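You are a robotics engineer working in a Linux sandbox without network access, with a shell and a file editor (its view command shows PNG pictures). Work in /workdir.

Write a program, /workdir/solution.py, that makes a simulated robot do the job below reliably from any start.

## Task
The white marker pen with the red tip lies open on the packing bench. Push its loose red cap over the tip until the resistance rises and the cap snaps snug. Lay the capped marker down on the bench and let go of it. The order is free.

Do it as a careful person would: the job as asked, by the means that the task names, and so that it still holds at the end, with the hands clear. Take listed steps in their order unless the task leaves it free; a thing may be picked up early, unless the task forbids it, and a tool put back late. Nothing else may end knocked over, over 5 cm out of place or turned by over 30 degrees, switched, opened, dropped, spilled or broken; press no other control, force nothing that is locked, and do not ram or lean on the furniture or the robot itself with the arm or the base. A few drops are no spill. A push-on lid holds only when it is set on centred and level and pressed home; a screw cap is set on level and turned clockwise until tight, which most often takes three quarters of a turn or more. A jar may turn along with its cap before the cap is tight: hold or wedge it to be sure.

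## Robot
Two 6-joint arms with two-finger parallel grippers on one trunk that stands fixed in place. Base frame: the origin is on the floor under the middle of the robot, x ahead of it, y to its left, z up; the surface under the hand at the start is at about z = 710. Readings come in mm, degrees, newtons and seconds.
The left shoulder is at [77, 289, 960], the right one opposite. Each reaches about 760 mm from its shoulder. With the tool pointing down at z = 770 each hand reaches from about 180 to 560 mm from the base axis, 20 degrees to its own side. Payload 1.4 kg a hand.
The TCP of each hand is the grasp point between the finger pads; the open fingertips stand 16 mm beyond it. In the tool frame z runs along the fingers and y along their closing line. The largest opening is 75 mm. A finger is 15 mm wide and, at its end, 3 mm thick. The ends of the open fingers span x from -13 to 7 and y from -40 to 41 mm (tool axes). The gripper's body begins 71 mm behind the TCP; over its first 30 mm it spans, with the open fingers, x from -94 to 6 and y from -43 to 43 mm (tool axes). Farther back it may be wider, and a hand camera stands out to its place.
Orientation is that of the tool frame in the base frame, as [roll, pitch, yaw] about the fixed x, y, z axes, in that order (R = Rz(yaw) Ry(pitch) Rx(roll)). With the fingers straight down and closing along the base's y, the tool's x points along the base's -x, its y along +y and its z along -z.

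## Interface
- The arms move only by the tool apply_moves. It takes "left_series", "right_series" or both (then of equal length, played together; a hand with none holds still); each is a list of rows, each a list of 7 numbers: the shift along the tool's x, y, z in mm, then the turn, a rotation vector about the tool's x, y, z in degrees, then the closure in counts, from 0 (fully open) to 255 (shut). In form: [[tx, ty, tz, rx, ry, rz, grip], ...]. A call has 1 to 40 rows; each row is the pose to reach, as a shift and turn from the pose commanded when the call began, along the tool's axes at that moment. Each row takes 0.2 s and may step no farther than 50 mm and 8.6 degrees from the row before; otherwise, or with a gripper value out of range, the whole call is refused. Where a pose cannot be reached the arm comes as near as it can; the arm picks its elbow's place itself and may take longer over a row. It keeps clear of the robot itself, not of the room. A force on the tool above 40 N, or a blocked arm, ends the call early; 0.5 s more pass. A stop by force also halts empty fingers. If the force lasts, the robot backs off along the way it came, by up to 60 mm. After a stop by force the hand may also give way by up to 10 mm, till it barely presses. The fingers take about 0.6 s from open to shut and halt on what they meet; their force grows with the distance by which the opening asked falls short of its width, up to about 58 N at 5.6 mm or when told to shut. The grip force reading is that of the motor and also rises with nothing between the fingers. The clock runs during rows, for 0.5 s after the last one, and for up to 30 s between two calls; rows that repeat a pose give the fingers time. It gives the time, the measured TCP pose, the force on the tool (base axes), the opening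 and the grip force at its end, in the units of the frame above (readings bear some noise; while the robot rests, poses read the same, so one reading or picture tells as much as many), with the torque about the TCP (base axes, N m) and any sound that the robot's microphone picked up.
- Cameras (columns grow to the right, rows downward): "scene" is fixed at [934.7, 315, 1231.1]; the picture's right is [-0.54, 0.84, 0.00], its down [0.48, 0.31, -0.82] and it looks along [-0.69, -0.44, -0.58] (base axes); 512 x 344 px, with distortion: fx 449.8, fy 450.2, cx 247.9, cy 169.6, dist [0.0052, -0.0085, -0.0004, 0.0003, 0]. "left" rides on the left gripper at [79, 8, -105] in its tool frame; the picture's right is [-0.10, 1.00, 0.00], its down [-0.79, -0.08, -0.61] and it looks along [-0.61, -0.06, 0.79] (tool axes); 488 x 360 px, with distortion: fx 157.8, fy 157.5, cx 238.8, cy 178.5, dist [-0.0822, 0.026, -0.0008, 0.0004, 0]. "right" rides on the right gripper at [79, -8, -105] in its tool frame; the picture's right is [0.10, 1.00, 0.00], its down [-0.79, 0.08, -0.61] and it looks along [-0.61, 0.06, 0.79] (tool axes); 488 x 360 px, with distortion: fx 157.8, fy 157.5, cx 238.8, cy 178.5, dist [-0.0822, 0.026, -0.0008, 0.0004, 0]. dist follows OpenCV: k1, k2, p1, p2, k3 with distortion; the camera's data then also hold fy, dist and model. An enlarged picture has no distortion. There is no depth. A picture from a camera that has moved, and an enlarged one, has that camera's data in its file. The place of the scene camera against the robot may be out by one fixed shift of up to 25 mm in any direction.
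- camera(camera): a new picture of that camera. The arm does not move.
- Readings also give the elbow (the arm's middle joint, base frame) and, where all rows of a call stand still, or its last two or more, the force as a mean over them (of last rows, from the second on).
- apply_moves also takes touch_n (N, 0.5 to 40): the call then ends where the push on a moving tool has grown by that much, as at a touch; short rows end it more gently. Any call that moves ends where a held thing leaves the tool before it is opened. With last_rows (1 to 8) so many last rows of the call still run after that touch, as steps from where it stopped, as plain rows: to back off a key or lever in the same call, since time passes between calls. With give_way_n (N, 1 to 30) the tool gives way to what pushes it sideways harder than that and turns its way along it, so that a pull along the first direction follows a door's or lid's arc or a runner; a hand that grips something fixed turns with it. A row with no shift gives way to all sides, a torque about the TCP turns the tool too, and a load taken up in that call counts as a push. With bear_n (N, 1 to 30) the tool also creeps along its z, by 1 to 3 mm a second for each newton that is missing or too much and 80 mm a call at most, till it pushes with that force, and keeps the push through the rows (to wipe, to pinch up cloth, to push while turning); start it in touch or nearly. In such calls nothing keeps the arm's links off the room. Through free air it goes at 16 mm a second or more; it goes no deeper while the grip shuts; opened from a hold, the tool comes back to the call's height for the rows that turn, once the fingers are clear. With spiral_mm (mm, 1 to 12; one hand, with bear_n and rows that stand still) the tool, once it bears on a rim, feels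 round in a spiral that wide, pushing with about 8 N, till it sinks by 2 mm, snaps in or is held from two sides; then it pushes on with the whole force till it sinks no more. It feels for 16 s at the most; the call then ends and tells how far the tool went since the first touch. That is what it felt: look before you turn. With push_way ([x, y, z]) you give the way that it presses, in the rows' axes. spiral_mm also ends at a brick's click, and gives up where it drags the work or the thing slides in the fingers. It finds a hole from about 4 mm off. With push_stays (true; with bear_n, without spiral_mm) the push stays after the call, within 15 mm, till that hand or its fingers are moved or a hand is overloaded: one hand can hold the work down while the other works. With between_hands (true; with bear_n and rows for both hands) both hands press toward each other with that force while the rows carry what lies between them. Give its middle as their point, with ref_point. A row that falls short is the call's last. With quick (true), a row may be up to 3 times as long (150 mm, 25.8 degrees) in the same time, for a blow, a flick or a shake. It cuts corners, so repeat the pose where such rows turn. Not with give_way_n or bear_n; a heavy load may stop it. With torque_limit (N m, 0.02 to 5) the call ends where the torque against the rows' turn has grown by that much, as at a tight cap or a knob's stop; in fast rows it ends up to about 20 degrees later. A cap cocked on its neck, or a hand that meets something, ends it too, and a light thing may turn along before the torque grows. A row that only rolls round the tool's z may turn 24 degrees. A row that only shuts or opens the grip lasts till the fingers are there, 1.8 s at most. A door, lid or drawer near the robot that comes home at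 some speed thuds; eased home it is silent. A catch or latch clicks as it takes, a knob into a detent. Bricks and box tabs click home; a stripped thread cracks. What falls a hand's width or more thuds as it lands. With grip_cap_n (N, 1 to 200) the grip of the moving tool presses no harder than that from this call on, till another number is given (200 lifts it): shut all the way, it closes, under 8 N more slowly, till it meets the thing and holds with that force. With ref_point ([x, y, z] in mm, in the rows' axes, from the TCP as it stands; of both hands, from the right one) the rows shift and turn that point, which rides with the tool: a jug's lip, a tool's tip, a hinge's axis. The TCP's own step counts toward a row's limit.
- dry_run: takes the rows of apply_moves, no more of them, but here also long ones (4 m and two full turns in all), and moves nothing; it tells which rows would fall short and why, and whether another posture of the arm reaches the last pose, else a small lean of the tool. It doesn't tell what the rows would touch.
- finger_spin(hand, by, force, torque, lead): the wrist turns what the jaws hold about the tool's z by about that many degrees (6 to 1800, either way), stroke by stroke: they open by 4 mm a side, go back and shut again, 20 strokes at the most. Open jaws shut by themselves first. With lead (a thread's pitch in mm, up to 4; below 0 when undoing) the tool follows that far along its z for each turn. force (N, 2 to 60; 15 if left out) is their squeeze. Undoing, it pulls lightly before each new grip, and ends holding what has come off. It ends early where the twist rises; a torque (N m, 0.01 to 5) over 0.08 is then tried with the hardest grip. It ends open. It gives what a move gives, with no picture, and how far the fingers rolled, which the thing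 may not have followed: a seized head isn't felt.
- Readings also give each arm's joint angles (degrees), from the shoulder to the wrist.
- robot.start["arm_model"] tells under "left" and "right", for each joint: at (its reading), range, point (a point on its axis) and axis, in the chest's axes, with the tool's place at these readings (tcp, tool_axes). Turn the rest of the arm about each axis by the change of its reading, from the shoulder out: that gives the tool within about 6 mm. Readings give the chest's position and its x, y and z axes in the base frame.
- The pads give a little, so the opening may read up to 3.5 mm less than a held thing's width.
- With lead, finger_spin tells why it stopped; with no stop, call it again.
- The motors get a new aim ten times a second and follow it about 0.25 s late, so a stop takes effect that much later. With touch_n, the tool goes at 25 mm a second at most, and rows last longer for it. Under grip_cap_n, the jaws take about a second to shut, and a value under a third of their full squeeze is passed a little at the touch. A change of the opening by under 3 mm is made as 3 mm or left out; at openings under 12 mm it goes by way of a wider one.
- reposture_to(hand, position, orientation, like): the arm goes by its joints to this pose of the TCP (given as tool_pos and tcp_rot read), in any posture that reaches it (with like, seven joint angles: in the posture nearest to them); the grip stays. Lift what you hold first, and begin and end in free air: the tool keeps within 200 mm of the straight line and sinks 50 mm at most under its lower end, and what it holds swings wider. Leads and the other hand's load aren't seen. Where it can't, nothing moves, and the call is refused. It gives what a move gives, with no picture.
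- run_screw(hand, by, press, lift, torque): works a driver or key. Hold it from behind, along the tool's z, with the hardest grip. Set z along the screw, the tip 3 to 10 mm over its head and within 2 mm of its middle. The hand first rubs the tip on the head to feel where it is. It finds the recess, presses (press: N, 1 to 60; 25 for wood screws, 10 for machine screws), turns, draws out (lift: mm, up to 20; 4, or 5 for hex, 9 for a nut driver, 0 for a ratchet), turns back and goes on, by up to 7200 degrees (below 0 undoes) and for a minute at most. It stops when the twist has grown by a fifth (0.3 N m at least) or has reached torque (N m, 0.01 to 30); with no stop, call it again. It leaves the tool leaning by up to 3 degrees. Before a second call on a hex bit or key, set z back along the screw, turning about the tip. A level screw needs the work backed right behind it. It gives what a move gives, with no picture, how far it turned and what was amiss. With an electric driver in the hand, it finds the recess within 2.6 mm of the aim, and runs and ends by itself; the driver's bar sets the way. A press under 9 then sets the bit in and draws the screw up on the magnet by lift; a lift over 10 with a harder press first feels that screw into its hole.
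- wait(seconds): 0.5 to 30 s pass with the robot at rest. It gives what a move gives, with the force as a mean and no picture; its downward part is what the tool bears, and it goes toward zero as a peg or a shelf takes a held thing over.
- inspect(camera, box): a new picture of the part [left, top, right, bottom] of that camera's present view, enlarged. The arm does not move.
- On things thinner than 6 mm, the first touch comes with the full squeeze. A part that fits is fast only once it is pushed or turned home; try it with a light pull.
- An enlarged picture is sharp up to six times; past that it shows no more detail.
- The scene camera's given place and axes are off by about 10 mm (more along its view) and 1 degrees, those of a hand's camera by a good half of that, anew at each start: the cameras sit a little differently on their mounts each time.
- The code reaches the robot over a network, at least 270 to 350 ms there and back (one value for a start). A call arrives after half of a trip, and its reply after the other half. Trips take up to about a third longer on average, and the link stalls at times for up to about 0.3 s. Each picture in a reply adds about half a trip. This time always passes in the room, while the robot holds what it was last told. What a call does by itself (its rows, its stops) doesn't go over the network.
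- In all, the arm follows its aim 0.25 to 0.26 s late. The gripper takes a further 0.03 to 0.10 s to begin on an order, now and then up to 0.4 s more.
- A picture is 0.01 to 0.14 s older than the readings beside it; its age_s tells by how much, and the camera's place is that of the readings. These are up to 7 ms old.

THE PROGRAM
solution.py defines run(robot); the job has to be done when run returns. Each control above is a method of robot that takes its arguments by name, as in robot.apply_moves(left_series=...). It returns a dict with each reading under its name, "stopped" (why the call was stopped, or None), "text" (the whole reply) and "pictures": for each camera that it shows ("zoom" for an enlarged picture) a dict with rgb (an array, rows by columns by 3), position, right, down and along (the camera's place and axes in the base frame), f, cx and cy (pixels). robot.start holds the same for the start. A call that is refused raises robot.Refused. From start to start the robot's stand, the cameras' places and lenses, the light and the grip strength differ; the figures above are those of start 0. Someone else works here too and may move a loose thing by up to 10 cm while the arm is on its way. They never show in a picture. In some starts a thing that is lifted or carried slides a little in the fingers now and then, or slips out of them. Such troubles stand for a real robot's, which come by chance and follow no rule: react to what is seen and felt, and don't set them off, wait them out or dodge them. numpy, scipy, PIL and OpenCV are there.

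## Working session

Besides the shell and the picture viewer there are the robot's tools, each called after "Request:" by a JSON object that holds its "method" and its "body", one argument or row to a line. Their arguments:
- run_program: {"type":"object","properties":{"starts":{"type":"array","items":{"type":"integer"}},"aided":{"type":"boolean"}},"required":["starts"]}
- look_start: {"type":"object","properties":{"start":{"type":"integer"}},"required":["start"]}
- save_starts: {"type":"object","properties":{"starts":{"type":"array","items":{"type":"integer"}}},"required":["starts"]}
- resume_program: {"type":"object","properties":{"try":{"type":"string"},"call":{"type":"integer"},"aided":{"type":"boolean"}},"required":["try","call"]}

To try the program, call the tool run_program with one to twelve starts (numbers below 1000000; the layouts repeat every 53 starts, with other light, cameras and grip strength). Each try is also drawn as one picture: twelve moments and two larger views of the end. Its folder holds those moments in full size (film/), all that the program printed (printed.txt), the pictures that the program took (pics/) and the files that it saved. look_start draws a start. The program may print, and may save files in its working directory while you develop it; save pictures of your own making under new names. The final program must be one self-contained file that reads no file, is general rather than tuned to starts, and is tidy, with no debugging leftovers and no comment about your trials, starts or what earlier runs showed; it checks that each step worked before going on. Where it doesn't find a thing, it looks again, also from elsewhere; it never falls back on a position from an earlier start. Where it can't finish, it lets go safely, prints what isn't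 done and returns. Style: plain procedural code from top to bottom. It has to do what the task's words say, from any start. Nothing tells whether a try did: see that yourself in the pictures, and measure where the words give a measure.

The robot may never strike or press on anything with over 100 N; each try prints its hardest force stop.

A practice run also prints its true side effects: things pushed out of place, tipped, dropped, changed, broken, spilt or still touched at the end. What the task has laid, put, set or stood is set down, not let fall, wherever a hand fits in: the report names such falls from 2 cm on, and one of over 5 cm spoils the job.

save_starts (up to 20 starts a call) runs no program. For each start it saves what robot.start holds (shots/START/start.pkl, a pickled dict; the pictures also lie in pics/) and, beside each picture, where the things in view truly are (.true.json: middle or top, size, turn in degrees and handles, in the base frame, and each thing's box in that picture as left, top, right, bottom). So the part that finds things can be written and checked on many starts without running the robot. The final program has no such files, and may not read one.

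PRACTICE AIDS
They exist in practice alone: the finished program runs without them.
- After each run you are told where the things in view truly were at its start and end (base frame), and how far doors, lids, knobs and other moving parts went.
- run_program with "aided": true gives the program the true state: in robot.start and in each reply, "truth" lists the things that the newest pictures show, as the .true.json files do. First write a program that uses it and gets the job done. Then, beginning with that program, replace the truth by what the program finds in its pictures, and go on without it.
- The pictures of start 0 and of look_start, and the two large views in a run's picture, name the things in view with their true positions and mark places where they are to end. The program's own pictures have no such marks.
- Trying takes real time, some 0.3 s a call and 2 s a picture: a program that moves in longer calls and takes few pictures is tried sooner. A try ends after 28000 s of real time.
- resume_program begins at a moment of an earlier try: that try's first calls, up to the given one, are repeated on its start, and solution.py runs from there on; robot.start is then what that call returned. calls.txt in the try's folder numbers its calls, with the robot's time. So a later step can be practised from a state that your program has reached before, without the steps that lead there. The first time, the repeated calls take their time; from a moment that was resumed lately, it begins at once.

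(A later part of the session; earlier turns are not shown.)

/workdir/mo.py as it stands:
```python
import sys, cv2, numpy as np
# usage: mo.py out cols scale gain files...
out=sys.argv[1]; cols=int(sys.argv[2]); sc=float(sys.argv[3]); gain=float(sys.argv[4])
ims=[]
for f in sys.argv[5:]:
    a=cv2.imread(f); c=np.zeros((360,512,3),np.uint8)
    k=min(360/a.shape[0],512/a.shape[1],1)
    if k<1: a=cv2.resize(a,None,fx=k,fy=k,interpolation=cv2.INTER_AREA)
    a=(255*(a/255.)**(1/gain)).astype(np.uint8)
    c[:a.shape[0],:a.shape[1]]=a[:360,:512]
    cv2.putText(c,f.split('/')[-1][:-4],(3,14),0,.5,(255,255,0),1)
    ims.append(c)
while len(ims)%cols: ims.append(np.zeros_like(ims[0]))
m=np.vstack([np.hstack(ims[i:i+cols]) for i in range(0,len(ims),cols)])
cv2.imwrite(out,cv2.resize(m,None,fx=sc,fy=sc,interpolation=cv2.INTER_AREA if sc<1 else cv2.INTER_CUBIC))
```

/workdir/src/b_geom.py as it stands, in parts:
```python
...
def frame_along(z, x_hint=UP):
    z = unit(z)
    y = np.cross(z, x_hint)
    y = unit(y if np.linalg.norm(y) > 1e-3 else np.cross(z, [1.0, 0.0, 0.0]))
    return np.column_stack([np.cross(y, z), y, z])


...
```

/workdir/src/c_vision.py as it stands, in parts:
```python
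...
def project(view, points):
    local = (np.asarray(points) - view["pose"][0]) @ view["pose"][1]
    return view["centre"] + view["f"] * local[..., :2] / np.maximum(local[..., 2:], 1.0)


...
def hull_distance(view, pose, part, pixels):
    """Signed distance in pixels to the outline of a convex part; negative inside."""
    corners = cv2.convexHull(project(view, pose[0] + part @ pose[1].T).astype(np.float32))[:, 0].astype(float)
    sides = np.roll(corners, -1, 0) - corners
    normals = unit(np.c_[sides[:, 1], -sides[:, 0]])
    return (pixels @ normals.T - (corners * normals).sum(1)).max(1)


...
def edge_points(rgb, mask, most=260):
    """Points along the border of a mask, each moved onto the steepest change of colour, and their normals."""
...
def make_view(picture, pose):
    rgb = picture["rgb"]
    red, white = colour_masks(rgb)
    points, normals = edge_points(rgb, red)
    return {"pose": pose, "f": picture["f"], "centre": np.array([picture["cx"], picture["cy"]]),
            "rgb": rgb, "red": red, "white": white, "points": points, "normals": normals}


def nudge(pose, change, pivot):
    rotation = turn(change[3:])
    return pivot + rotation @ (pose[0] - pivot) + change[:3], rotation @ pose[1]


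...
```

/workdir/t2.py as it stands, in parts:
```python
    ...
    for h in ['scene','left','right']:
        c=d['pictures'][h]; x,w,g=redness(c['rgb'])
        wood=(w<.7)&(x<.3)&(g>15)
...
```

Request:
{"method": "run_program", "body": {
  "starts": [0,2,3,4,5,6,7,8],
  "aided": true
}}

```text
start 0: the program ran to its end; ended at 4 s after 5 calls; force stops 0; side effects: none; picture: runs/006_start0/film.png
truly, at the start (base frame, mm): marker pen middle [651.0, -10.0, 719.0], turned 180.0 degrees; packing bench top [890.0, -105.0, 710.0], turned 180.0 degrees; paper strip middle [433.0, -315.0, 711.0], its own corners [[438.0, -296.0, 710.0], [423.0, -333.0, 710.0], [428.0, -335.0, 710.0], [443.0, -298.0, 710.0]], 100% lying open; marker cap middle [490.0, 29.0, 733.0], turned 180.0 degrees; fragile label middle [315.0, -401.0, 713.0], turned -169.0 degrees; small carton middle [453.0, -424.0, 755.0], turned -180.0 degrees; sheet end middle [359.0, -422.0, 712.0], turned to 0.0 degrees (shut -120.0, open 120.0); sheet end middle [356.0, -432.0, 712.0], turned to 0.0 degrees (shut -120.0, open 120.0); label sheet middle [276.0, -439.0, 712.0], turned -169.0 degrees; fragile label middle [225.0, -419.0, 713.0], turned -169.0 degrees; label sheet middle [271.0, -438.0, 712.0], turned -176.0 degrees; small carton middle [572.0, -420.0, 755.0], turned 179.0 degrees; fragile label middle [318.0, -464.0, 712.0], turned -176.0 degrees; sheet end middle [359.0, -472.0, 711.0], turned to 0.0 degrees (shut -120.0, open 120.0); sheet end middle [369.0, -476.0, 710.0], turned to -0.0 degrees (shut -120.0, open 120.0); label sheet middle [274.0, -469.0, 711.0], turned -2.0 degrees
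truly, at the end (base frame, mm): marker pen middle [651.0, -10.0, 719.0], turned 180.0 degrees; packing bench top [890.0, -105.0, 710.0], turned 180.0 degrees; paper strip middle [433.0, -315.0, 711.0], its own corners [[438.0, -296.0, 710.0], [423.0, -333.0, 710.0], [428.0, -335.0, 710.0], [443.0, -298.0, 710.0]], 100% lying open; marker cap middle [490.0, 29.0, 733.0], turned 180.0 degrees; fragile label middle [315.0, -401.0, 713.0], turned -169.0 degrees; small carton middle [453.0, -424.0, 755.0], turned -180.0 degrees; sheet end middle [359.0, -422.0, 712.0], turned to 0.0 degrees (shut -120.0, open 120.0); sheet end middle [356.0, -432.0, 712.0], turned to 0.0 degrees (shut -120.0, open 120.0); label sheet middle [276.0, -439.0, 712.0], turned -169.0 degrees; fragile label middle [225.0, -419.0, 713.0], turned -169.0 degrees; label sheet middle [271.0, -438.0, 712.0], turned -176.0 degrees; small carton middle [572.0, -420.0, 755.0], turned 179.0 degrees; fragile label middle [318.0, -464.0, 712.0], turned -176.0 degrees; sheet end middle [359.0, -472.0, 711.0], turned to 0.0 degrees (shut -120.0, open 120.0); sheet end middle [369.0, -476.0, 710.0], turned to -0.0 degrees (shut -120.0, open 120.0); label sheet middle [274.0, -469.0, 711.0], turned -2.0 degrees
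truly, parts that move: sheet end turns from -120 (shut) to 120 (open) degrees: 0 at the start, 0 to 0 on the way, 0 at the end; sheet end turns from -120 (shut) to 120 (open) degrees: 0 at the start, 0 to 0 on the way, 0 at the end; sheet end turns from -120 (shut) to 120 (open) degrees: 0 at the start, 0 to 0 on the way, 0 at the end; sheet end turns from -120 (shut) to 120 (open) degrees: -0 at the start, -0 to -0 on the way, -0 at the end

start 2: the program ran to its end; ended at 4 s after 5 calls; force stops 0; side effects: none; picture: runs/006_start2/film.png
truly, at the start (base frame, mm): marker pen middle [601.0, -10.0, 719.0], turned 180.0 degrees; marker cap middle [440.0, 29.0, 733.0], turned 180.0 degrees; paper strip middle [383.0, -315.0, 711.0], its own corners [[388.0, -296.0, 710.0], [373.0, -333.0, 710.0], [378.0, -335.0, 710.0], [393.0, -298.0, 710.0]], 100% lying open; small carton middle [403.0, -424.0, 755.0], turned -180.0 degrees; fragile label middle [265.0, -401.0, 713.0], turned -169.0 degrees; sheet end middle [309.0, -422.0, 712.0], turned to 0.0 degrees (shut -120.0, open 120.0); sheet end middle [306.0, -432.0, 712.0], turned to 0.0 degrees (shut -120.0, open 120.0); fragile label middle [175.0, -419.0, 713.0], turned -169.0 degrees; label sheet middle [226.0, -439.0, 712.0], turned -169.0 degrees; label sheet middle [221.0, -438.0, 712.0], turned -176.0 degrees; small carton middle [522.0, -420.0, 755.0], turned 179.0 degrees; fragile label middle [268.0, -464.0, 712.0], turned -176.0 degrees; sheet end middle [309.0, -472.0, 711.0], turned to 0.0 degrees (shut -120.0, open 120.0); sheet end middle [319.0, -476.0, 710.0], turned to -0.0 degrees (shut -120.0, open 120.0); label sheet middle [224.0, -469.0, 711.0], turned -2.0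 degrees; label sheet middle [234.0, -474.0, 710.0], turned -1.0 degrees
truly, at the end (base frame, mm): marker pen middle [601.0, -10.0, 719.0], turned 180.0 degrees; marker cap middle [440.0, 29.0, 733.0], turned 180.0 degrees; paper strip middle [383.0, -315.0, 711.0], its own corners [[388.0, -296.0, 710.0], [373.0, -333.0, 710.0], [378.0, -335.0, 710.0], [393.0, -298.0, 710.0]], 100% lying open; small carton middle [403.0, -424.0, 755.0], turned -180.0 degrees; fragile label middle [265.0, -401.0, 713.0], turned -169.0 degrees; sheet end middle [309.0, -422.0, 712.0], turned to 0.0 degrees (shut -120.0, open 120.0); sheet end middle [306.0, -432.0, 712.0], turned to 0.0 degrees (shut -120.0, open 120.0); fragile label middle [175.0, -419.0, 713.0], turned -169.0 degrees; label sheet middle [226.0, -439.0, 712.0], turned -169.0 degrees; label sheet middle [221.0, -438.0, 712.0], turned -176.0 degrees; small carton middle [522.0, -420.0, 755.0], turned 179.0 degrees; fragile label middle [268.0, -464.0, 712.0], turned -176.0 degrees; sheet end middle [309.0, -472.0, 711.0], turned to 0.0 degrees (shut -120.0, open 120.0); sheet end middle [319.0, -476.0, 710.0], turned to -0.0 degrees (shut -120.0, open 120.0); label sheet middle [224.0, -469.0, 711.0], turned -2.0 degrees; label sheet middle [234.0, -474.0, 710.0], turned -1.0 degrees
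truly, parts that move: sheet end turns from -120 (shut) to 120 (open) degrees: 0 at the start, 0 to 0 on the way, 0 at the end; sheet end turns from -120 (shut) to 120 (open) degrees: 0 at the start, 0 to 0 on the way, 0 at the end; sheet end turns from -120 (shut) to 120 (open) degrees: 0 at the start, 0 to 0 on the way, 0 at the end; sheet end turns from -120 (shut) to 120 (open) degrees: -0 at the start, -0 to -0 on the way, -0 at the end

start 3: the program ran to its end; ended at 4 s after 5 calls; force stops 0; side effects: none; picture: runs/006_start3/film.png
truly, at the start (base frame, mm): marker pen middle [651.0, -10.0, 719.0], turned 180.0 degrees; packing bench top [890.0, -105.0, 710.0], turned 180.0 degrees; marker cap middle [490.0, 29.0, 733.0], turned 180.0 degrees; paper strip middle [433.0, -315.0, 711.0], its own corners [[438.0, -296.0, 710.0], [423.0, -333.0, 710.0], [428.0, -335.0, 710.0], [443.0, -298.0, 710.0]], 100% lying open; fragile label middle [315.0, -401.0, 713.0], turned -169.0 degrees; sheet end middle [359.0, -422.0, 712.0], turned to 0.0 degrees (shut -120.0, open 120.0); small carton middle [453.0, -424.0, 755.0], turned -180.0 degrees; fragile label middle [225.0, -419.0, 713.0], turned -169.0 degrees; label sheet middle [276.0, -439.0, 712.0], turned -169.0 degrees; label sheet middle [271.0, -438.0, 712.0], turned -176.0 degrees; fragile label middle [318.0, -464.0, 712.0], turned -176.0 degrees; sheet end middle [186.0, -444.0, 712.0], turned to 0.0 degrees (shut -120.0, open 120.0); label sheet middle [274.0, -469.0, 711.0], turned -2.0 degrees; sheet end middle [193.0, -456.0, 712.0], turned to 0.0 degrees (shut -120.0, open 120.0); label sheet middle [284.0, -474.0, 710.0], turned -1.0 degrees; sheet end middle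 [359.0, -472.0, 711.0], turned to 0.0 degrees (shut -120.0, open 120.0)
truly, at the end (base frame, mm): marker pen middle [651.0, -10.0, 719.0], turned 180.0 degrees; packing bench top [890.0, -105.0, 710.0], turned 180.0 degrees; marker cap middle [490.0, 29.0, 733.0], turned 180.0 degrees; paper strip middle [433.0, -315.0, 711.0], its own corners [[438.0, -296.0, 710.0], [423.0, -333.0, 710.0], [428.0, -335.0, 710.0], [443.0, -298.0, 710.0]], 100% lying open; fragile label middle [315.0, -401.0, 713.0], turned -169.0 degrees; sheet end middle [359.0, -422.0, 712.0], turned to 0.0 degrees (shut -120.0, open 120.0); small carton middle [453.0, -424.0, 755.0], turned -180.0 degrees; fragile label middle [225.0, -419.0, 713.0], turned -169.0 degrees; label sheet middle [276.0, -439.0, 712.0], turned -169.0 degrees; label sheet middle [271.0, -438.0, 712.0], turned -176.0 degrees; sheet end middle [186.0, -444.0, 712.0], turned to 0.0 degrees (shut -120.0, open 120.0); label sheet middle [274.0, -469.0, 711.0], turned -2.0 degrees; sheet end middle [193.0, -456.0, 712.0], turned to 0.0 degrees (shut -120.0, open 120.0); label sheet middle [284.0, -474.0, 710.0], turned -1.0 degrees; sheet end middle [359.0, -472.0, 711.0], turned to 0.0 degrees (shut -120.0, open 120.0); fragile label middle [227.0, -471.0, 712.0], turned -176.0 degrees
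truly, parts that move: sheet end turns from -120 (shut) to 120 (open) degrees: 0 at the start, 0 to 0 on the way, 0 at the end; sheet end turns from -120 (shut) to 120 (open) degrees: 0 at the start, 0 to 0 on the way, 0 at the end; sheet end turns from -120 (shut) to 120 (open) degrees: 0 at the start, 0 to 0 on the way, 0 at the end; sheet end turns from -120 (shut) to 120 (open) degrees: 0 at the start, 0 to 0 on the way, 0 at the end

start 4: the program ran to its end; ended at 4 s after 5 calls; force stops 0; side effects: none; picture: runs/006_start4/film.png
truly, at the start (base frame, mm): marker pen middle [601.0, 40.0, 719.0], turned 180.0 degrees; marker cap middle [440.0, 79.0, 733.0], turned 180.0 degrees; paper strip middle [383.0, -265.0, 711.0], its own corners [[388.0, -246.0, 710.0], [373.0, -283.0, 710.0], [378.0, -285.0, 710.0], [393.0, -248.0, 710.0]], 100% lying open; fragile label middle [265.0, -351.0, 713.0], turned -169.0 degrees; small carton middle [403.0, -374.0, 755.0], turned -180.0 degrees; sheet end middle [309.0, -372.0, 712.0], turned to 0.0 degrees (shut -120.0, open 120.0); sheet end middle [306.0, -382.0, 712.0], turned to 0.0 degrees (shut -120.0, open 120.0); fragile label middle [175.0, -369.0, 713.0], turned -169.0 degrees; label sheet middle [226.0, -389.0, 712.0], turned -169.0 degrees; label sheet middle [221.0, -388.0, 712.0], turned -176.0 degrees; small carton middle [522.0, -370.0, 755.0], turned 179.0 degrees; fragile label middle [268.0, -414.0, 712.0], turned -176.0 degrees; sheet end middle [309.0, -422.0, 711.0], turned to 0.0 degrees (shut -120.0, open 120.0); sheet end middle [319.0, -426.0, 710.0], turned to -0.0 degrees (shut -120.0, open 120.0); label sheet middle [224.0, -419.0, 711.0], turned -2.0 degrees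; label sheet middle [234.0, -424.0, 710.0], turned -1.0 degrees
truly, at the end (base frame, mm): marker pen middle [601.0, 40.0, 719.0], turned 180.0 degrees; marker cap middle [440.0, 79.0, 733.0], turned 180.0 degrees; paper strip middle [383.0, -265.0, 711.0], its own corners [[388.0, -246.0, 710.0], [373.0, -283.0, 710.0], [378.0, -285.0, 710.0], [393.0, -248.0, 710.0]], 100% lying open; fragile label middle [265.0, -351.0, 713.0], turned -169.0 degrees; small carton middle [403.0, -374.0, 755.0], turned -180.0 degrees; sheet end middle [309.0, -372.0, 712.0], turned to 0.0 degrees (shut -120.0, open 120.0); sheet end middle [306.0, -382.0, 712.0], turned to 0.0 degrees (shut -120.0, open 120.0); fragile label middle [175.0, -369.0, 713.0], turned -169.0 degrees; label sheet middle [226.0, -389.0, 712.0], turned -169.0 degrees; label sheet middle [221.0, -388.0, 712.0], turned -176.0 degrees; small carton middle [522.0, -370.0, 755.0], turned 179.0 degrees; fragile label middle [268.0, -414.0, 712.0], turned -176.0 degrees; sheet end middle [309.0, -422.0, 711.0], turned to 0.0 degrees (shut -120.0, open 120.0); sheet end middle [319.0, -426.0, 710.0], turned to -0.0 degrees (shut -120.0, open 120.0); label sheet middle [224.0, -419.0, 711.0], turned -2.0 degrees; label sheet middle [234.0, -424.0, 710.0], turned -1.0 degrees
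truly, parts that move: sheet end turns from -120 (shut) to 120 (open) degrees: 0 at the start, 0 to 0 on the way, 0 at the end; sheet end turns from -120 (shut) to 120 (open) degrees: 0 at the start, 0 to 0 on the way, 0 at the end; sheet end turns from -120 (shut) to 120 (open) degrees: 0 at the start, 0 to 0 on the way, 0 at the end; sheet end turns from -120 (shut) to 120 (open) degrees: -0 at the start, -0 to -0 on the way, -0 at the end

start 5: the program ran to its end; ended at 5 s after 5 calls; force stops 0; side effects: none; picture: runs/006_start5/film.png
truly, at the start (base frame, mm): marker pen middle [601.0, -10.0, 719.0], turned 180.0 degrees; packing bench top [840.0, -105.0, 710.0], turned 180.0 degrees; marker cap middle [440.0, 29.0, 733.0], turned 180.0 degrees; paper strip middle [383.0, -315.0, 711.0], its own corners [[388.0, -296.0, 710.0], [373.0, -333.0, 710.0], [378.0, -335.0, 710.0], [393.0, -298.0, 710.0]], 100% lying open; fragile label middle [265.0, -401.0, 713.0], turned -169.0 degrees; small carton middle [403.0, -424.0, 755.0], turned -180.0 degrees; sheet end middle [309.0, -422.0, 712.0], turned to 0.0 degrees (shut -120.0, open 120.0); sheet end middle [306.0, -432.0, 712.0], turned to 0.0 degrees (shut -120.0, open 120.0); fragile label middle [175.0, -419.0, 713.0], turned -169.0 degrees; label sheet middle [226.0, -439.0, 712.0], turned -169.0 degrees; label sheet middle [221.0, -438.0, 712.0], turned -176.0 degrees; small carton middle [522.0, -420.0, 755.0], turned 179.0 degrees
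truly, at the end (base frame, mm): marker pen middle [601.0, -10.0, 719.0], turned 180.0 degrees; packing bench top [840.0, -105.0, 710.0], turned 180.0 degrees; marker cap middle [440.0, 29.0, 733.0], turned 180.0 degrees; paper strip middle [383.0, -315.0, 711.0], its own corners [[388.0, -296.0, 710.0], [373.0, -333.0, 710.0], [378.0, -335.0, 710.0], [393.0, -298.0, 710.0]], 100% lying open; fragile label middle [265.0, -401.0, 713.0], turned -169.0 degrees; small carton middle [403.0, -424.0, 755.0], turned -180.0 degrees; sheet end middle [309.0, -422.0, 712.0], turned to 0.0 degrees (shut -120.0, open 120.0); sheet end middle [306.0, -432.0, 712.0], turned to 0.0 degrees (shut -120.0, open 120.0); fragile label middle [175.0, -419.0, 713.0], turned -169.0 degrees; label sheet middle [226.0, -439.0, 712.0], turned -169.0 degrees; label sheet middle [221.0, -438.0, 712.0], turned -176.0 degrees; small carton middle [522.0, -420.0, 755.0], turned 179.0 degrees
truly, parts that move: sheet end turns from -120 (shut) to 120 (open) degrees: 0 at the start, 0 to 0 on the way, 0 at the end; sheet end turns from -120 (shut) to 120 (open) degrees: 0 at the start, 0 to 0 on the way, 0 at the end

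start 6: the program ran to its end; ended at 4 s after 5 calls; force stops 0; side effects: none; picture: runs/006_start6/film.png
truly, at the start (base frame, mm): marker pen middle [651.0, -10.0, 719.0], turned 180.0 degrees; packing bench top [890.0, -105.0, 710.0], turned 180.0 degrees; paper strip middle [433.0, -315.0, 711.0], its own corners [[438.0, -296.0, 710.0], [423.0, -333.0, 710.0], [428.0, -335.0, 710.0], [443.0, -298.0, 710.0]], 100% lying open; marker cap middle [490.0, 29.0, 733.0], turned 180.0 degrees; fragile label middle [315.0, -401.0, 713.0], turned -169.0 degrees; small carton middle [453.0, -424.0, 755.0], turned -180.0 degrees; sheet end middle [359.0, -422.0, 712.0], turned to 0.0 degrees (shut -120.0, open 120.0); sheet end middle [356.0, -432.0, 712.0], turned to 0.0 degrees (shut -120.0, open 120.0); label sheet middle [276.0, -439.0, 712.0], turned -169.0 degrees; fragile label middle [225.0, -419.0, 713.0], turned -169.0 degrees; label sheet middle [271.0, -438.0, 712.0], turned -176.0 degrees; small carton middle [572.0, -420.0, 755.0], turned 179.0 degrees; fragile label middle [318.0, -464.0, 712.0], turned -176.0 degrees; sheet end middle [359.0, -472.0, 711.0], turned to 0.0 degrees (shut -120.0, open 120.0); sheet end middle [369.0, -476.0, 710.0], turned to -0.0 degrees (shut -120.0, open 120.0); label sheet middle [274.0, -469.0, 711.0], turned -2.0 degrees
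truly, at the end (base frame, mm): marker pen middle [651.0, -10.0, 719.0], turned 180.0 degrees; packing bench top [890.0, -105.0, 710.0], turned 180.0 degrees; paper strip middle [433.0, -315.0, 711.0], its own corners [[438.0, -296.0, 710.0], [423.0, -333.0, 710.0], [428.0, -335.0, 710.0], [443.0, -298.0, 710.0]], 100% lying open; marker cap middle [490.0, 29.0, 733.0], turned 180.0 degrees; fragile label middle [315.0, -401.0, 713.0], turned -169.0 degrees; small carton middle [453.0, -424.0, 755.0], turned -180.0 degrees; sheet end middle [359.0, -422.0, 712.0], turned to 0.0 degrees (shut -120.0, open 120.0); sheet end middle [356.0, -432.0, 712.0], turned to 0.0 degrees (shut -120.0, open 120.0); label sheet middle [276.0, -439.0, 712.0], turned -169.0 degrees; fragile label middle [225.0, -419.0, 713.0], turned -169.0 degrees; label sheet middle [271.0, -438.0, 712.0], turned -176.0 degrees; small carton middle [572.0, -420.0, 755.0], turned 179.0 degrees; fragile label middle [318.0, -464.0, 712.0], turned -176.0 degrees; sheet end middle [359.0, -472.0, 711.0], turned to 0.0 degrees (shut -120.0, open 120.0); sheet end middle [369.0, -476.0, 710.0], turned to -0.0 degrees (shut -120.0, open 120.0); label sheet middle [274.0, -469.0, 711.0], turned -2.0 degrees
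truly, parts that move: sheet end turns from -120 (shut) to 120 (open) degrees: 0 at the start, 0 to 0 on the way, 0 at the end; sheet end turns from -120 (shut) to 120 (open) degrees: 0 at the start, 0 to 0 on the way, 0 at the end; sheet end turns from -120 (shut) to 120 (open) degrees: 0 at the start, 0 to 0 on the way, 0 at the end; sheet end turns from -120 (shut) to 120 (open) degrees: -0 at the start, -0 to -0 on the way, -0 at the end

start 7: the program ran to its end; ended at 4 s after 5 calls; force stops 0; side effects: none; picture: runs/006_start7/film.png
truly, at the start (base frame, mm): marker pen middle [601.0, 40.0, 719.0], turned 180.0 degrees; packing bench top [840.0, -55.0, 710.0], turned 180.0 degrees; marker cap middle [440.0, 79.0, 733.0], turned 180.0 degrees; paper strip middle [383.0, -265.0, 711.0], its own corners [[388.0, -246.0, 710.0], [373.0, -283.0, 710.0], [378.0, -285.0, 710.0], [393.0, -248.0, 710.0]], 100% lying open; fragile label middle [265.0, -351.0, 713.0], turned -169.0 degrees; small carton middle [403.0, -374.0, 755.0], turned -180.0 degrees; sheet end middle [309.0, -372.0, 712.0], turned to 0.0 degrees (shut -120.0, open 120.0); fragile label middle [175.0, -369.0, 713.0], turned -169.0 degrees; sheet end middle [306.0, -382.0, 712.0], turned to 0.0 degrees (shut -120.0, open 120.0); label sheet middle [226.0, -389.0, 712.0], turned -169.0 degrees; label sheet middle [221.0, -388.0, 712.0], turned -176.0 degrees; sheet end middle [136.0, -394.0, 712.0], turned to 0.0 degrees (shut -120.0, open 120.0); label sheet middle [224.0, -419.0, 711.0], turned -2.0 degrees
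truly, at the end (base frame, mm): marker pen middle [601.0, 40.0, 719.0], turned 180.0 degrees; packing bench top [840.0, -55.0, 710.0], turned 180.0 degrees; marker cap middle [440.0, 79.0, 733.0], turned 180.0 degrees; paper strip middle [383.0, -265.0, 711.0], its own corners [[388.0, -246.0, 710.0], [373.0, -283.0, 710.0], [378.0, -285.0, 710.0], [393.0, -248.0, 710.0]], 100% lying open; fragile label middle [265.0, -351.0, 713.0], turned -169.0 degrees; small carton middle [403.0, -374.0, 755.0], turned -180.0 degrees; sheet end middle [309.0, -372.0, 712.0], turned to 0.0 degrees (shut -120.0, open 120.0); fragile label middle [175.0, -369.0, 713.0], turned -169.0 degrees; sheet end middle [306.0, -382.0, 712.0], turned to 0.0 degrees (shut -120.0, open 120.0); label sheet middle [226.0, -389.0, 712.0], turned -169.0 degrees; label sheet middle [221.0, -388.0, 712.0], turned -176.0 degrees; sheet end middle [136.0, -394.0, 712.0], turned to 0.0 degrees (shut -120.0, open 120.0); label sheet middle [224.0, -419.0, 711.0], turned -2.0 degrees
truly, parts that move: sheet end turns from -120 (shut) to 120 (open) degrees: 0 at the start, 0 to 0 on the way, 0 at the end; sheet end turns from -120 (shut) to 120 (open) degrees: 0 at the start, 0 to 0 on the way, 0 at the end; sheet end turns from -120 (shut) to 120 (open) degrees: 0 at the start, 0 to 0 on the way, 0 at the end

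start 8: the program ran to its end; ended at 4 s after 5 calls; force stops 0; side effects: none; picture: runs/006_start8/film.png
truly, at the start (base frame, mm): marker pen middle [601.0, -10.0, 719.0], turned 180.0 degrees; packing bench top [840.0, -105.0, 710.0], turned 180.0 degrees; marker cap middle [440.0, 29.0, 733.0], turned 180.0 degrees; paper strip middle [383.0, -315.0, 711.0], its own corners [[388.0, -296.0, 710.0], [373.0, -333.0, 710.0], [378.0, -335.0, 710.0], [393.0, -298.0, 710.0]], 100% lying open; small carton middle [403.0, -424.0, 755.0], turned -180.0 degrees; fragile label middle [265.0, -401.0, 713.0], turned -169.0 degrees; sheet end middle [309.0, -422.0, 712.0], turned to 0.0 degrees (shut -120.0, open 120.0); sheet end middle [306.0, -432.0, 712.0], turned to 0.0 degrees (shut -120.0, open 120.0); fragile label middle [175.0, -419.0, 713.0], turned -169.0 degrees; label sheet middle [226.0, -439.0, 712.0], turned -169.0 degrees; label sheet middle [221.0, -438.0, 712.0], turned -176.0 degrees; small carton middle [522.0, -420.0, 755.0], turned 179.0 degrees; fragile label middle [268.0, -464.0, 712.0], turned -176.0 degrees; sheet end middle [309.0, -472.0, 711.0], turned to 0.0 degrees (shut -120.0, open 120.0); sheet end middle [319.0, -476.0, 710.0], turned to -0.0 degrees (shut -120.0, open 120.0); label sheet middle [224.0, -469.0, 711.0], turned -2.0 degrees
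truly, at the end (base frame, mm): marker pen middle [601.0, -10.0, 719.0], turned 180.0 degrees; packing bench top [840.0, -105.0, 710.0], turned 180.0 degrees; marker cap middle [440.0, 29.0, 733.0], turned 180.0 degrees; paper strip middle [383.0, -315.0, 711.0], its own corners [[388.0, -296.0, 710.0], [373.0, -333.0, 710.0], [378.0, -335.0, 710.0], [393.0, -298.0, 710.0]], 100% lying open; small carton middle [403.0, -424.0, 755.0], turned -180.0 degrees; fragile label middle [265.0, -401.0, 713.0], turned -169.0 degrees; sheet end middle [309.0, -422.0, 712.0], turned to 0.0 degrees (shut -120.0, open 120.0); sheet end middle [306.0, -432.0, 712.0], turned to 0.0 degrees (shut -120.0, open 120.0); fragile label middle [175.0, -419.0, 713.0], turned -169.0 degrees; label sheet middle [226.0, -439.0, 712.0], turned -169.0 degrees; label sheet middle [221.0, -438.0, 712.0], turned -176.0 degrees; small carton middle [522.0, -420.0, 755.0], turned 179.0 degrees; fragile label middle [268.0, -464.0, 712.0], turned -176.0 degrees; sheet end middle [309.0, -472.0, 711.0], turned to 0.0 degrees (shut -120.0, open 120.0); sheet end middle [319.0, -476.0, 710.0], turned to -0.0 degrees (shut -120.0, open 120.0); label sheet middle [224.0, -469.0, 711.0], turned -2.0 degrees
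truly, parts that move: sheet end turns from -120 (shut) to 120 (open) degrees: 0 at the start, 0 to 0 on the way, 0 at the end; sheet end turns from -120 (shut) to 120 (open) degrees: 0 at the start, 0 to 0 on the way, 0 at the end; sheet end turns from -120 (shut) to 120 (open) degrees: 0 at the start, 0 to 0 on the way, 0 at the end; sheet end turns from -120 (shut) to 120 (open) degrees: -0 at the start, -0 to -0 on the way, -0 at the end
```

```bash
cd /workdir; python3 mo.py m.png 4 .7 1.5 $(for s in 0 3 7; do ls runs/006_start$s/pics/*zoom.png; done)
```

```text
(no output)
```

View /workdir/m.png

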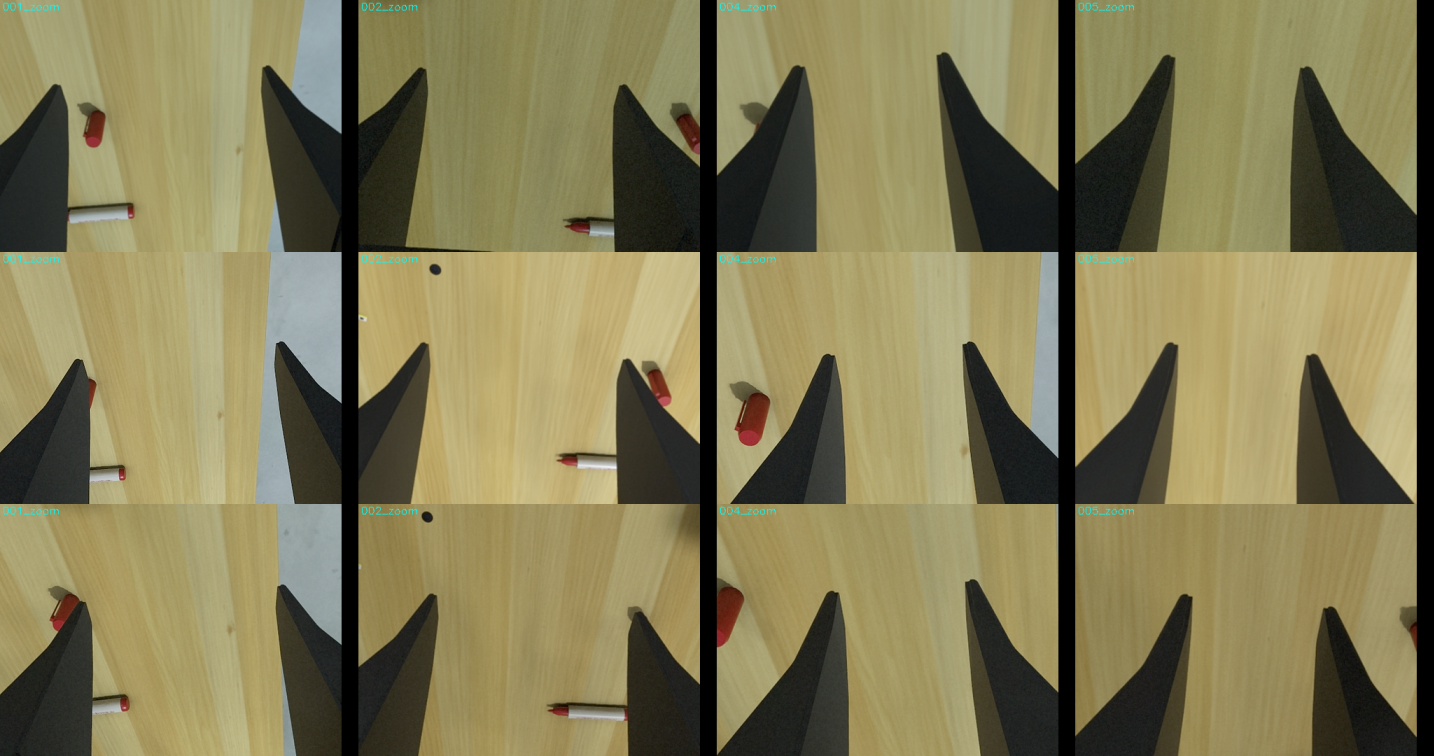

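```bash
cd /workdir; cat > t3.py <<'E'
exec(open('dev.py').read())
from scipy.optimize import least_squares
def mount(h):
    s=1 if h=='left' else -1
    return np.array([79.3,8.*s,-105.]), frame_along([-.609,-.0595*s,.791],[-.0975*s,.995,0])
def dark(rgb):
    v=cv2.GaussianBlur(rgb.max(2).astype(np.float32),(0,0),1.0)
    return v<0.5*np.percentile(v,60)
data=[]
for s in [0,2,3,4,5,6,7,8]:
    L=pickle.load(open(f'runs/006_start{s}/log.pkl','rb'))
    for h in HANDS:
        vs=[]
        for t,r in L:
            if t.endswith(h):
                z=r['pictures']['zoom']; v=make_view(z,mount(h))
                p,n=edge_points(z['rgb'],dark(z['rgb'])&~v['red'],900)
                w=75 if '75' in t else L[3][1][h+'_width']
                top=[project(v,[6,sg*w/2,16]) for sg in (-1,1)]
                k=np.zeros(len(p),bool)
                for tp in top:
                    near=np.abs(p[:,0]-tp[0])<60*v['f']/560
                    inner=n[:,0]*(244-tp[0])>0
                    t0=p[near&(np.abs(p[:,1]-tp[1])<40*v['f']/560),1].min()
                    k|=near&(p[:,1]<t0+np.where(inner,90,42)*v['f']/560)&(p[:,1]>=t0)
                v['points'],v['normals']=p[k],n[k]; vs.append((v,w))
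        data.append((h,vs))
def part(m,w,sg):
    xa,y0,th,xc,xd,yd,ye,zb=m
    P=np.array([[xa,y0,16],[xa+.3,y0+th,zb],[xc,y0,16],[xd,yd,-30],[6.5,yd,-30],[6.5,ye,-30]])
    P[:,1]=sg*(P[:,1]+w/2); return P
I=(np.zeros(3),np.eye(3))
def res(x):
    m=x[:8]; o=[]
    for (h,vs),c in zip(data,x[8:].reshape(-1,6)):
        M=mount(h); M=nudge(M,c,M[0])
        for v,w in vs:
            u=dict(v,pose=M)
            o.append(np.minimum(*[hull_distance(u,I,part(m,w,sg),v['points']) for sg in (-1,1)]))
        o.append(c/np.array([3,3,3,.4,.4,.4]))
    return np.concatenate(o)
x0=np.r_[[5,0,2.5,-4,-35,1,10,15.5],np.zeros(6*len(data))]
s=least_squares(res,x0,loss='soft_l1',f_scale=1,diff_step=None,max_nfev=25,x_scale=1)
s=least_squares(res,s.x,loss='cauchy',f_scale=1,max_nfev=25)
print(s.x[:8]); c=s.x[8:].reshape(-1,6); print(c); print(c.mean(0),c.std(0)); print(np.percentile(res(s.x),[5,25,50,75,95]))
E
time python3 t3.py
```

```text
[  6.01   0.25   0.3   -4.05 -34.88   0.99   9.77  16.1 ]
[[ 0.    0.    0.   -0.   -0.03 -0.  ]
 [-0.    0.67  0.   -0.15 -0.    0.63]
 [ 0.03 -0.03 -0.03  0.31  0.01  0.31]
 [-0.21 -0.94 -0.21  0.01 -0.2   0.01]
 [ 0.07 -0.08  0.    0.11 -0.    0.11]
 [ 0.   -0.03  0.05 -1.22  0.05 -1.18]
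 [ 0.   -0.   -0.    0.   -0.15  0.  ]
 [-0.36 -0.    0.03  0.    0.21  0.  ]
 [ 0.2  -0.1  -0.    0.14  0.25  0.05]
 [-0.   -0.   -0.    0.35 -0.    0.37]
 [-0.    0.06  0.06  0.05 -0.   -0.06]
 [ 0.    0.83 -0.   -0.04 -0.03 -0.24]
 [ 0.02 -0.   -0.03  0.03 -0.01  0.03]
 [ 0.56 -0.05  0.07  0.09  0.05  0.09]
 [ 0.   -0.   -0.   -0.04 -0.   -0.06]
 [ 0.   -0.56  0.    0.01 -0.02 -0.49]]
[ 0.02 -0.01 -0.   -0.02  0.01 -0.03] [0.18 0.38 0.06 0.33 0.11 0.38]
[-14.36  -3.64   4.76  15.89  34.08]
real	0m30.911s
user	0m36.383s
sys	0m0.455s
```

```bash
cd /workdir; python3 - <<'E'
s=open('t3.py').read()
s=s[:s.index('s=least_squares')]+'''
x=x0.copy()
npri=np.concatenate([np.r_[np.zeros(sum(len(v['points']) for v,w in vs)),np.ones(6)] for h,vs in data])>0
for sc in [30,20,10,6,4,2,2,1,1,1,1,1]:
    r=res(x); J=np.column_stack([(res(x+.05*e)-r)/.05 for e in np.eye(len(x))])
    w=np.where(npri,1,1/(1+(r/sc)**2)**2/(2*sc)**2)
    P=np.zeros(len(x)); P[:8]=1/np.array([2,2,2,3,6,2,3,1])**2
    x-=np.linalg.solve(J.T@(w[:,None]*J)+np.diag(P),J.T@(w*r)+P*(x-x0))
print(x[:8]); c=x[8:].reshape(-1,6); print(c); print(c.mean(0),c.std(0)); print(np.percentile(res(x),[5,25,50,75,95]))
'''
open('t3.py','w').write(s)
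E
time python3 t3.py
```

```text
[  5.45   0.02   2.77  -4.93 -45.81  -0.1   10.67  16.86]
[[-5.14  2.69 -0.99 -0.31 -0.17 -0.15]
 [-1.09  3.33 -6.43 -0.2  -0.1   0.05]
 [ 0.18 -1.29  0.87 -0.02  0.05  0.35]
 [ 4.27 -1.23 -2.89 -0.16  0.18 -0.34]
 [ 4.89 -2.1  -1.38 -0.1   0.16  0.12]
 [ 4.41  1.93 -0.57 -0.09  0.21  0.12]
 [ 1.58 -2.84  4.16 -0.    0.14 -0.21]
 [-0.52  1.13 -4.56  0.6  -0.11  0.27]
 [ 7.7  -1.   -6.79  0.01  0.14  0.13]
 [-0.17 -1.76 -1.26  0.05 -0.05  0.04]
 [ 7.88 -2.58  1.99 -0.16  0.42  0.32]
 [-1.55  2.55  1.24  0.05  0.13  0.4 ]
 [ 3.32 -1.7  -4.51  0.52 -0.03  0.17]
 [ 3.18 -0.55  1.3   0.47  0.09  0.11]
 [ 0.94 -5.87  2.31  0.24  0.07 -0.23]
 [ 4.89 -2.97 -0.33  0.04  0.1  -0.11]]
[ 2.17 -0.77 -1.11  0.06  0.08  0.06] [3.41 2.41 3.09 0.26 0.14 0.21]
[-0.65 -0.18  0.03  0.23 21.8 ]
real	0m12.070s
user	0m13.177s
sys	0m0.296s
```

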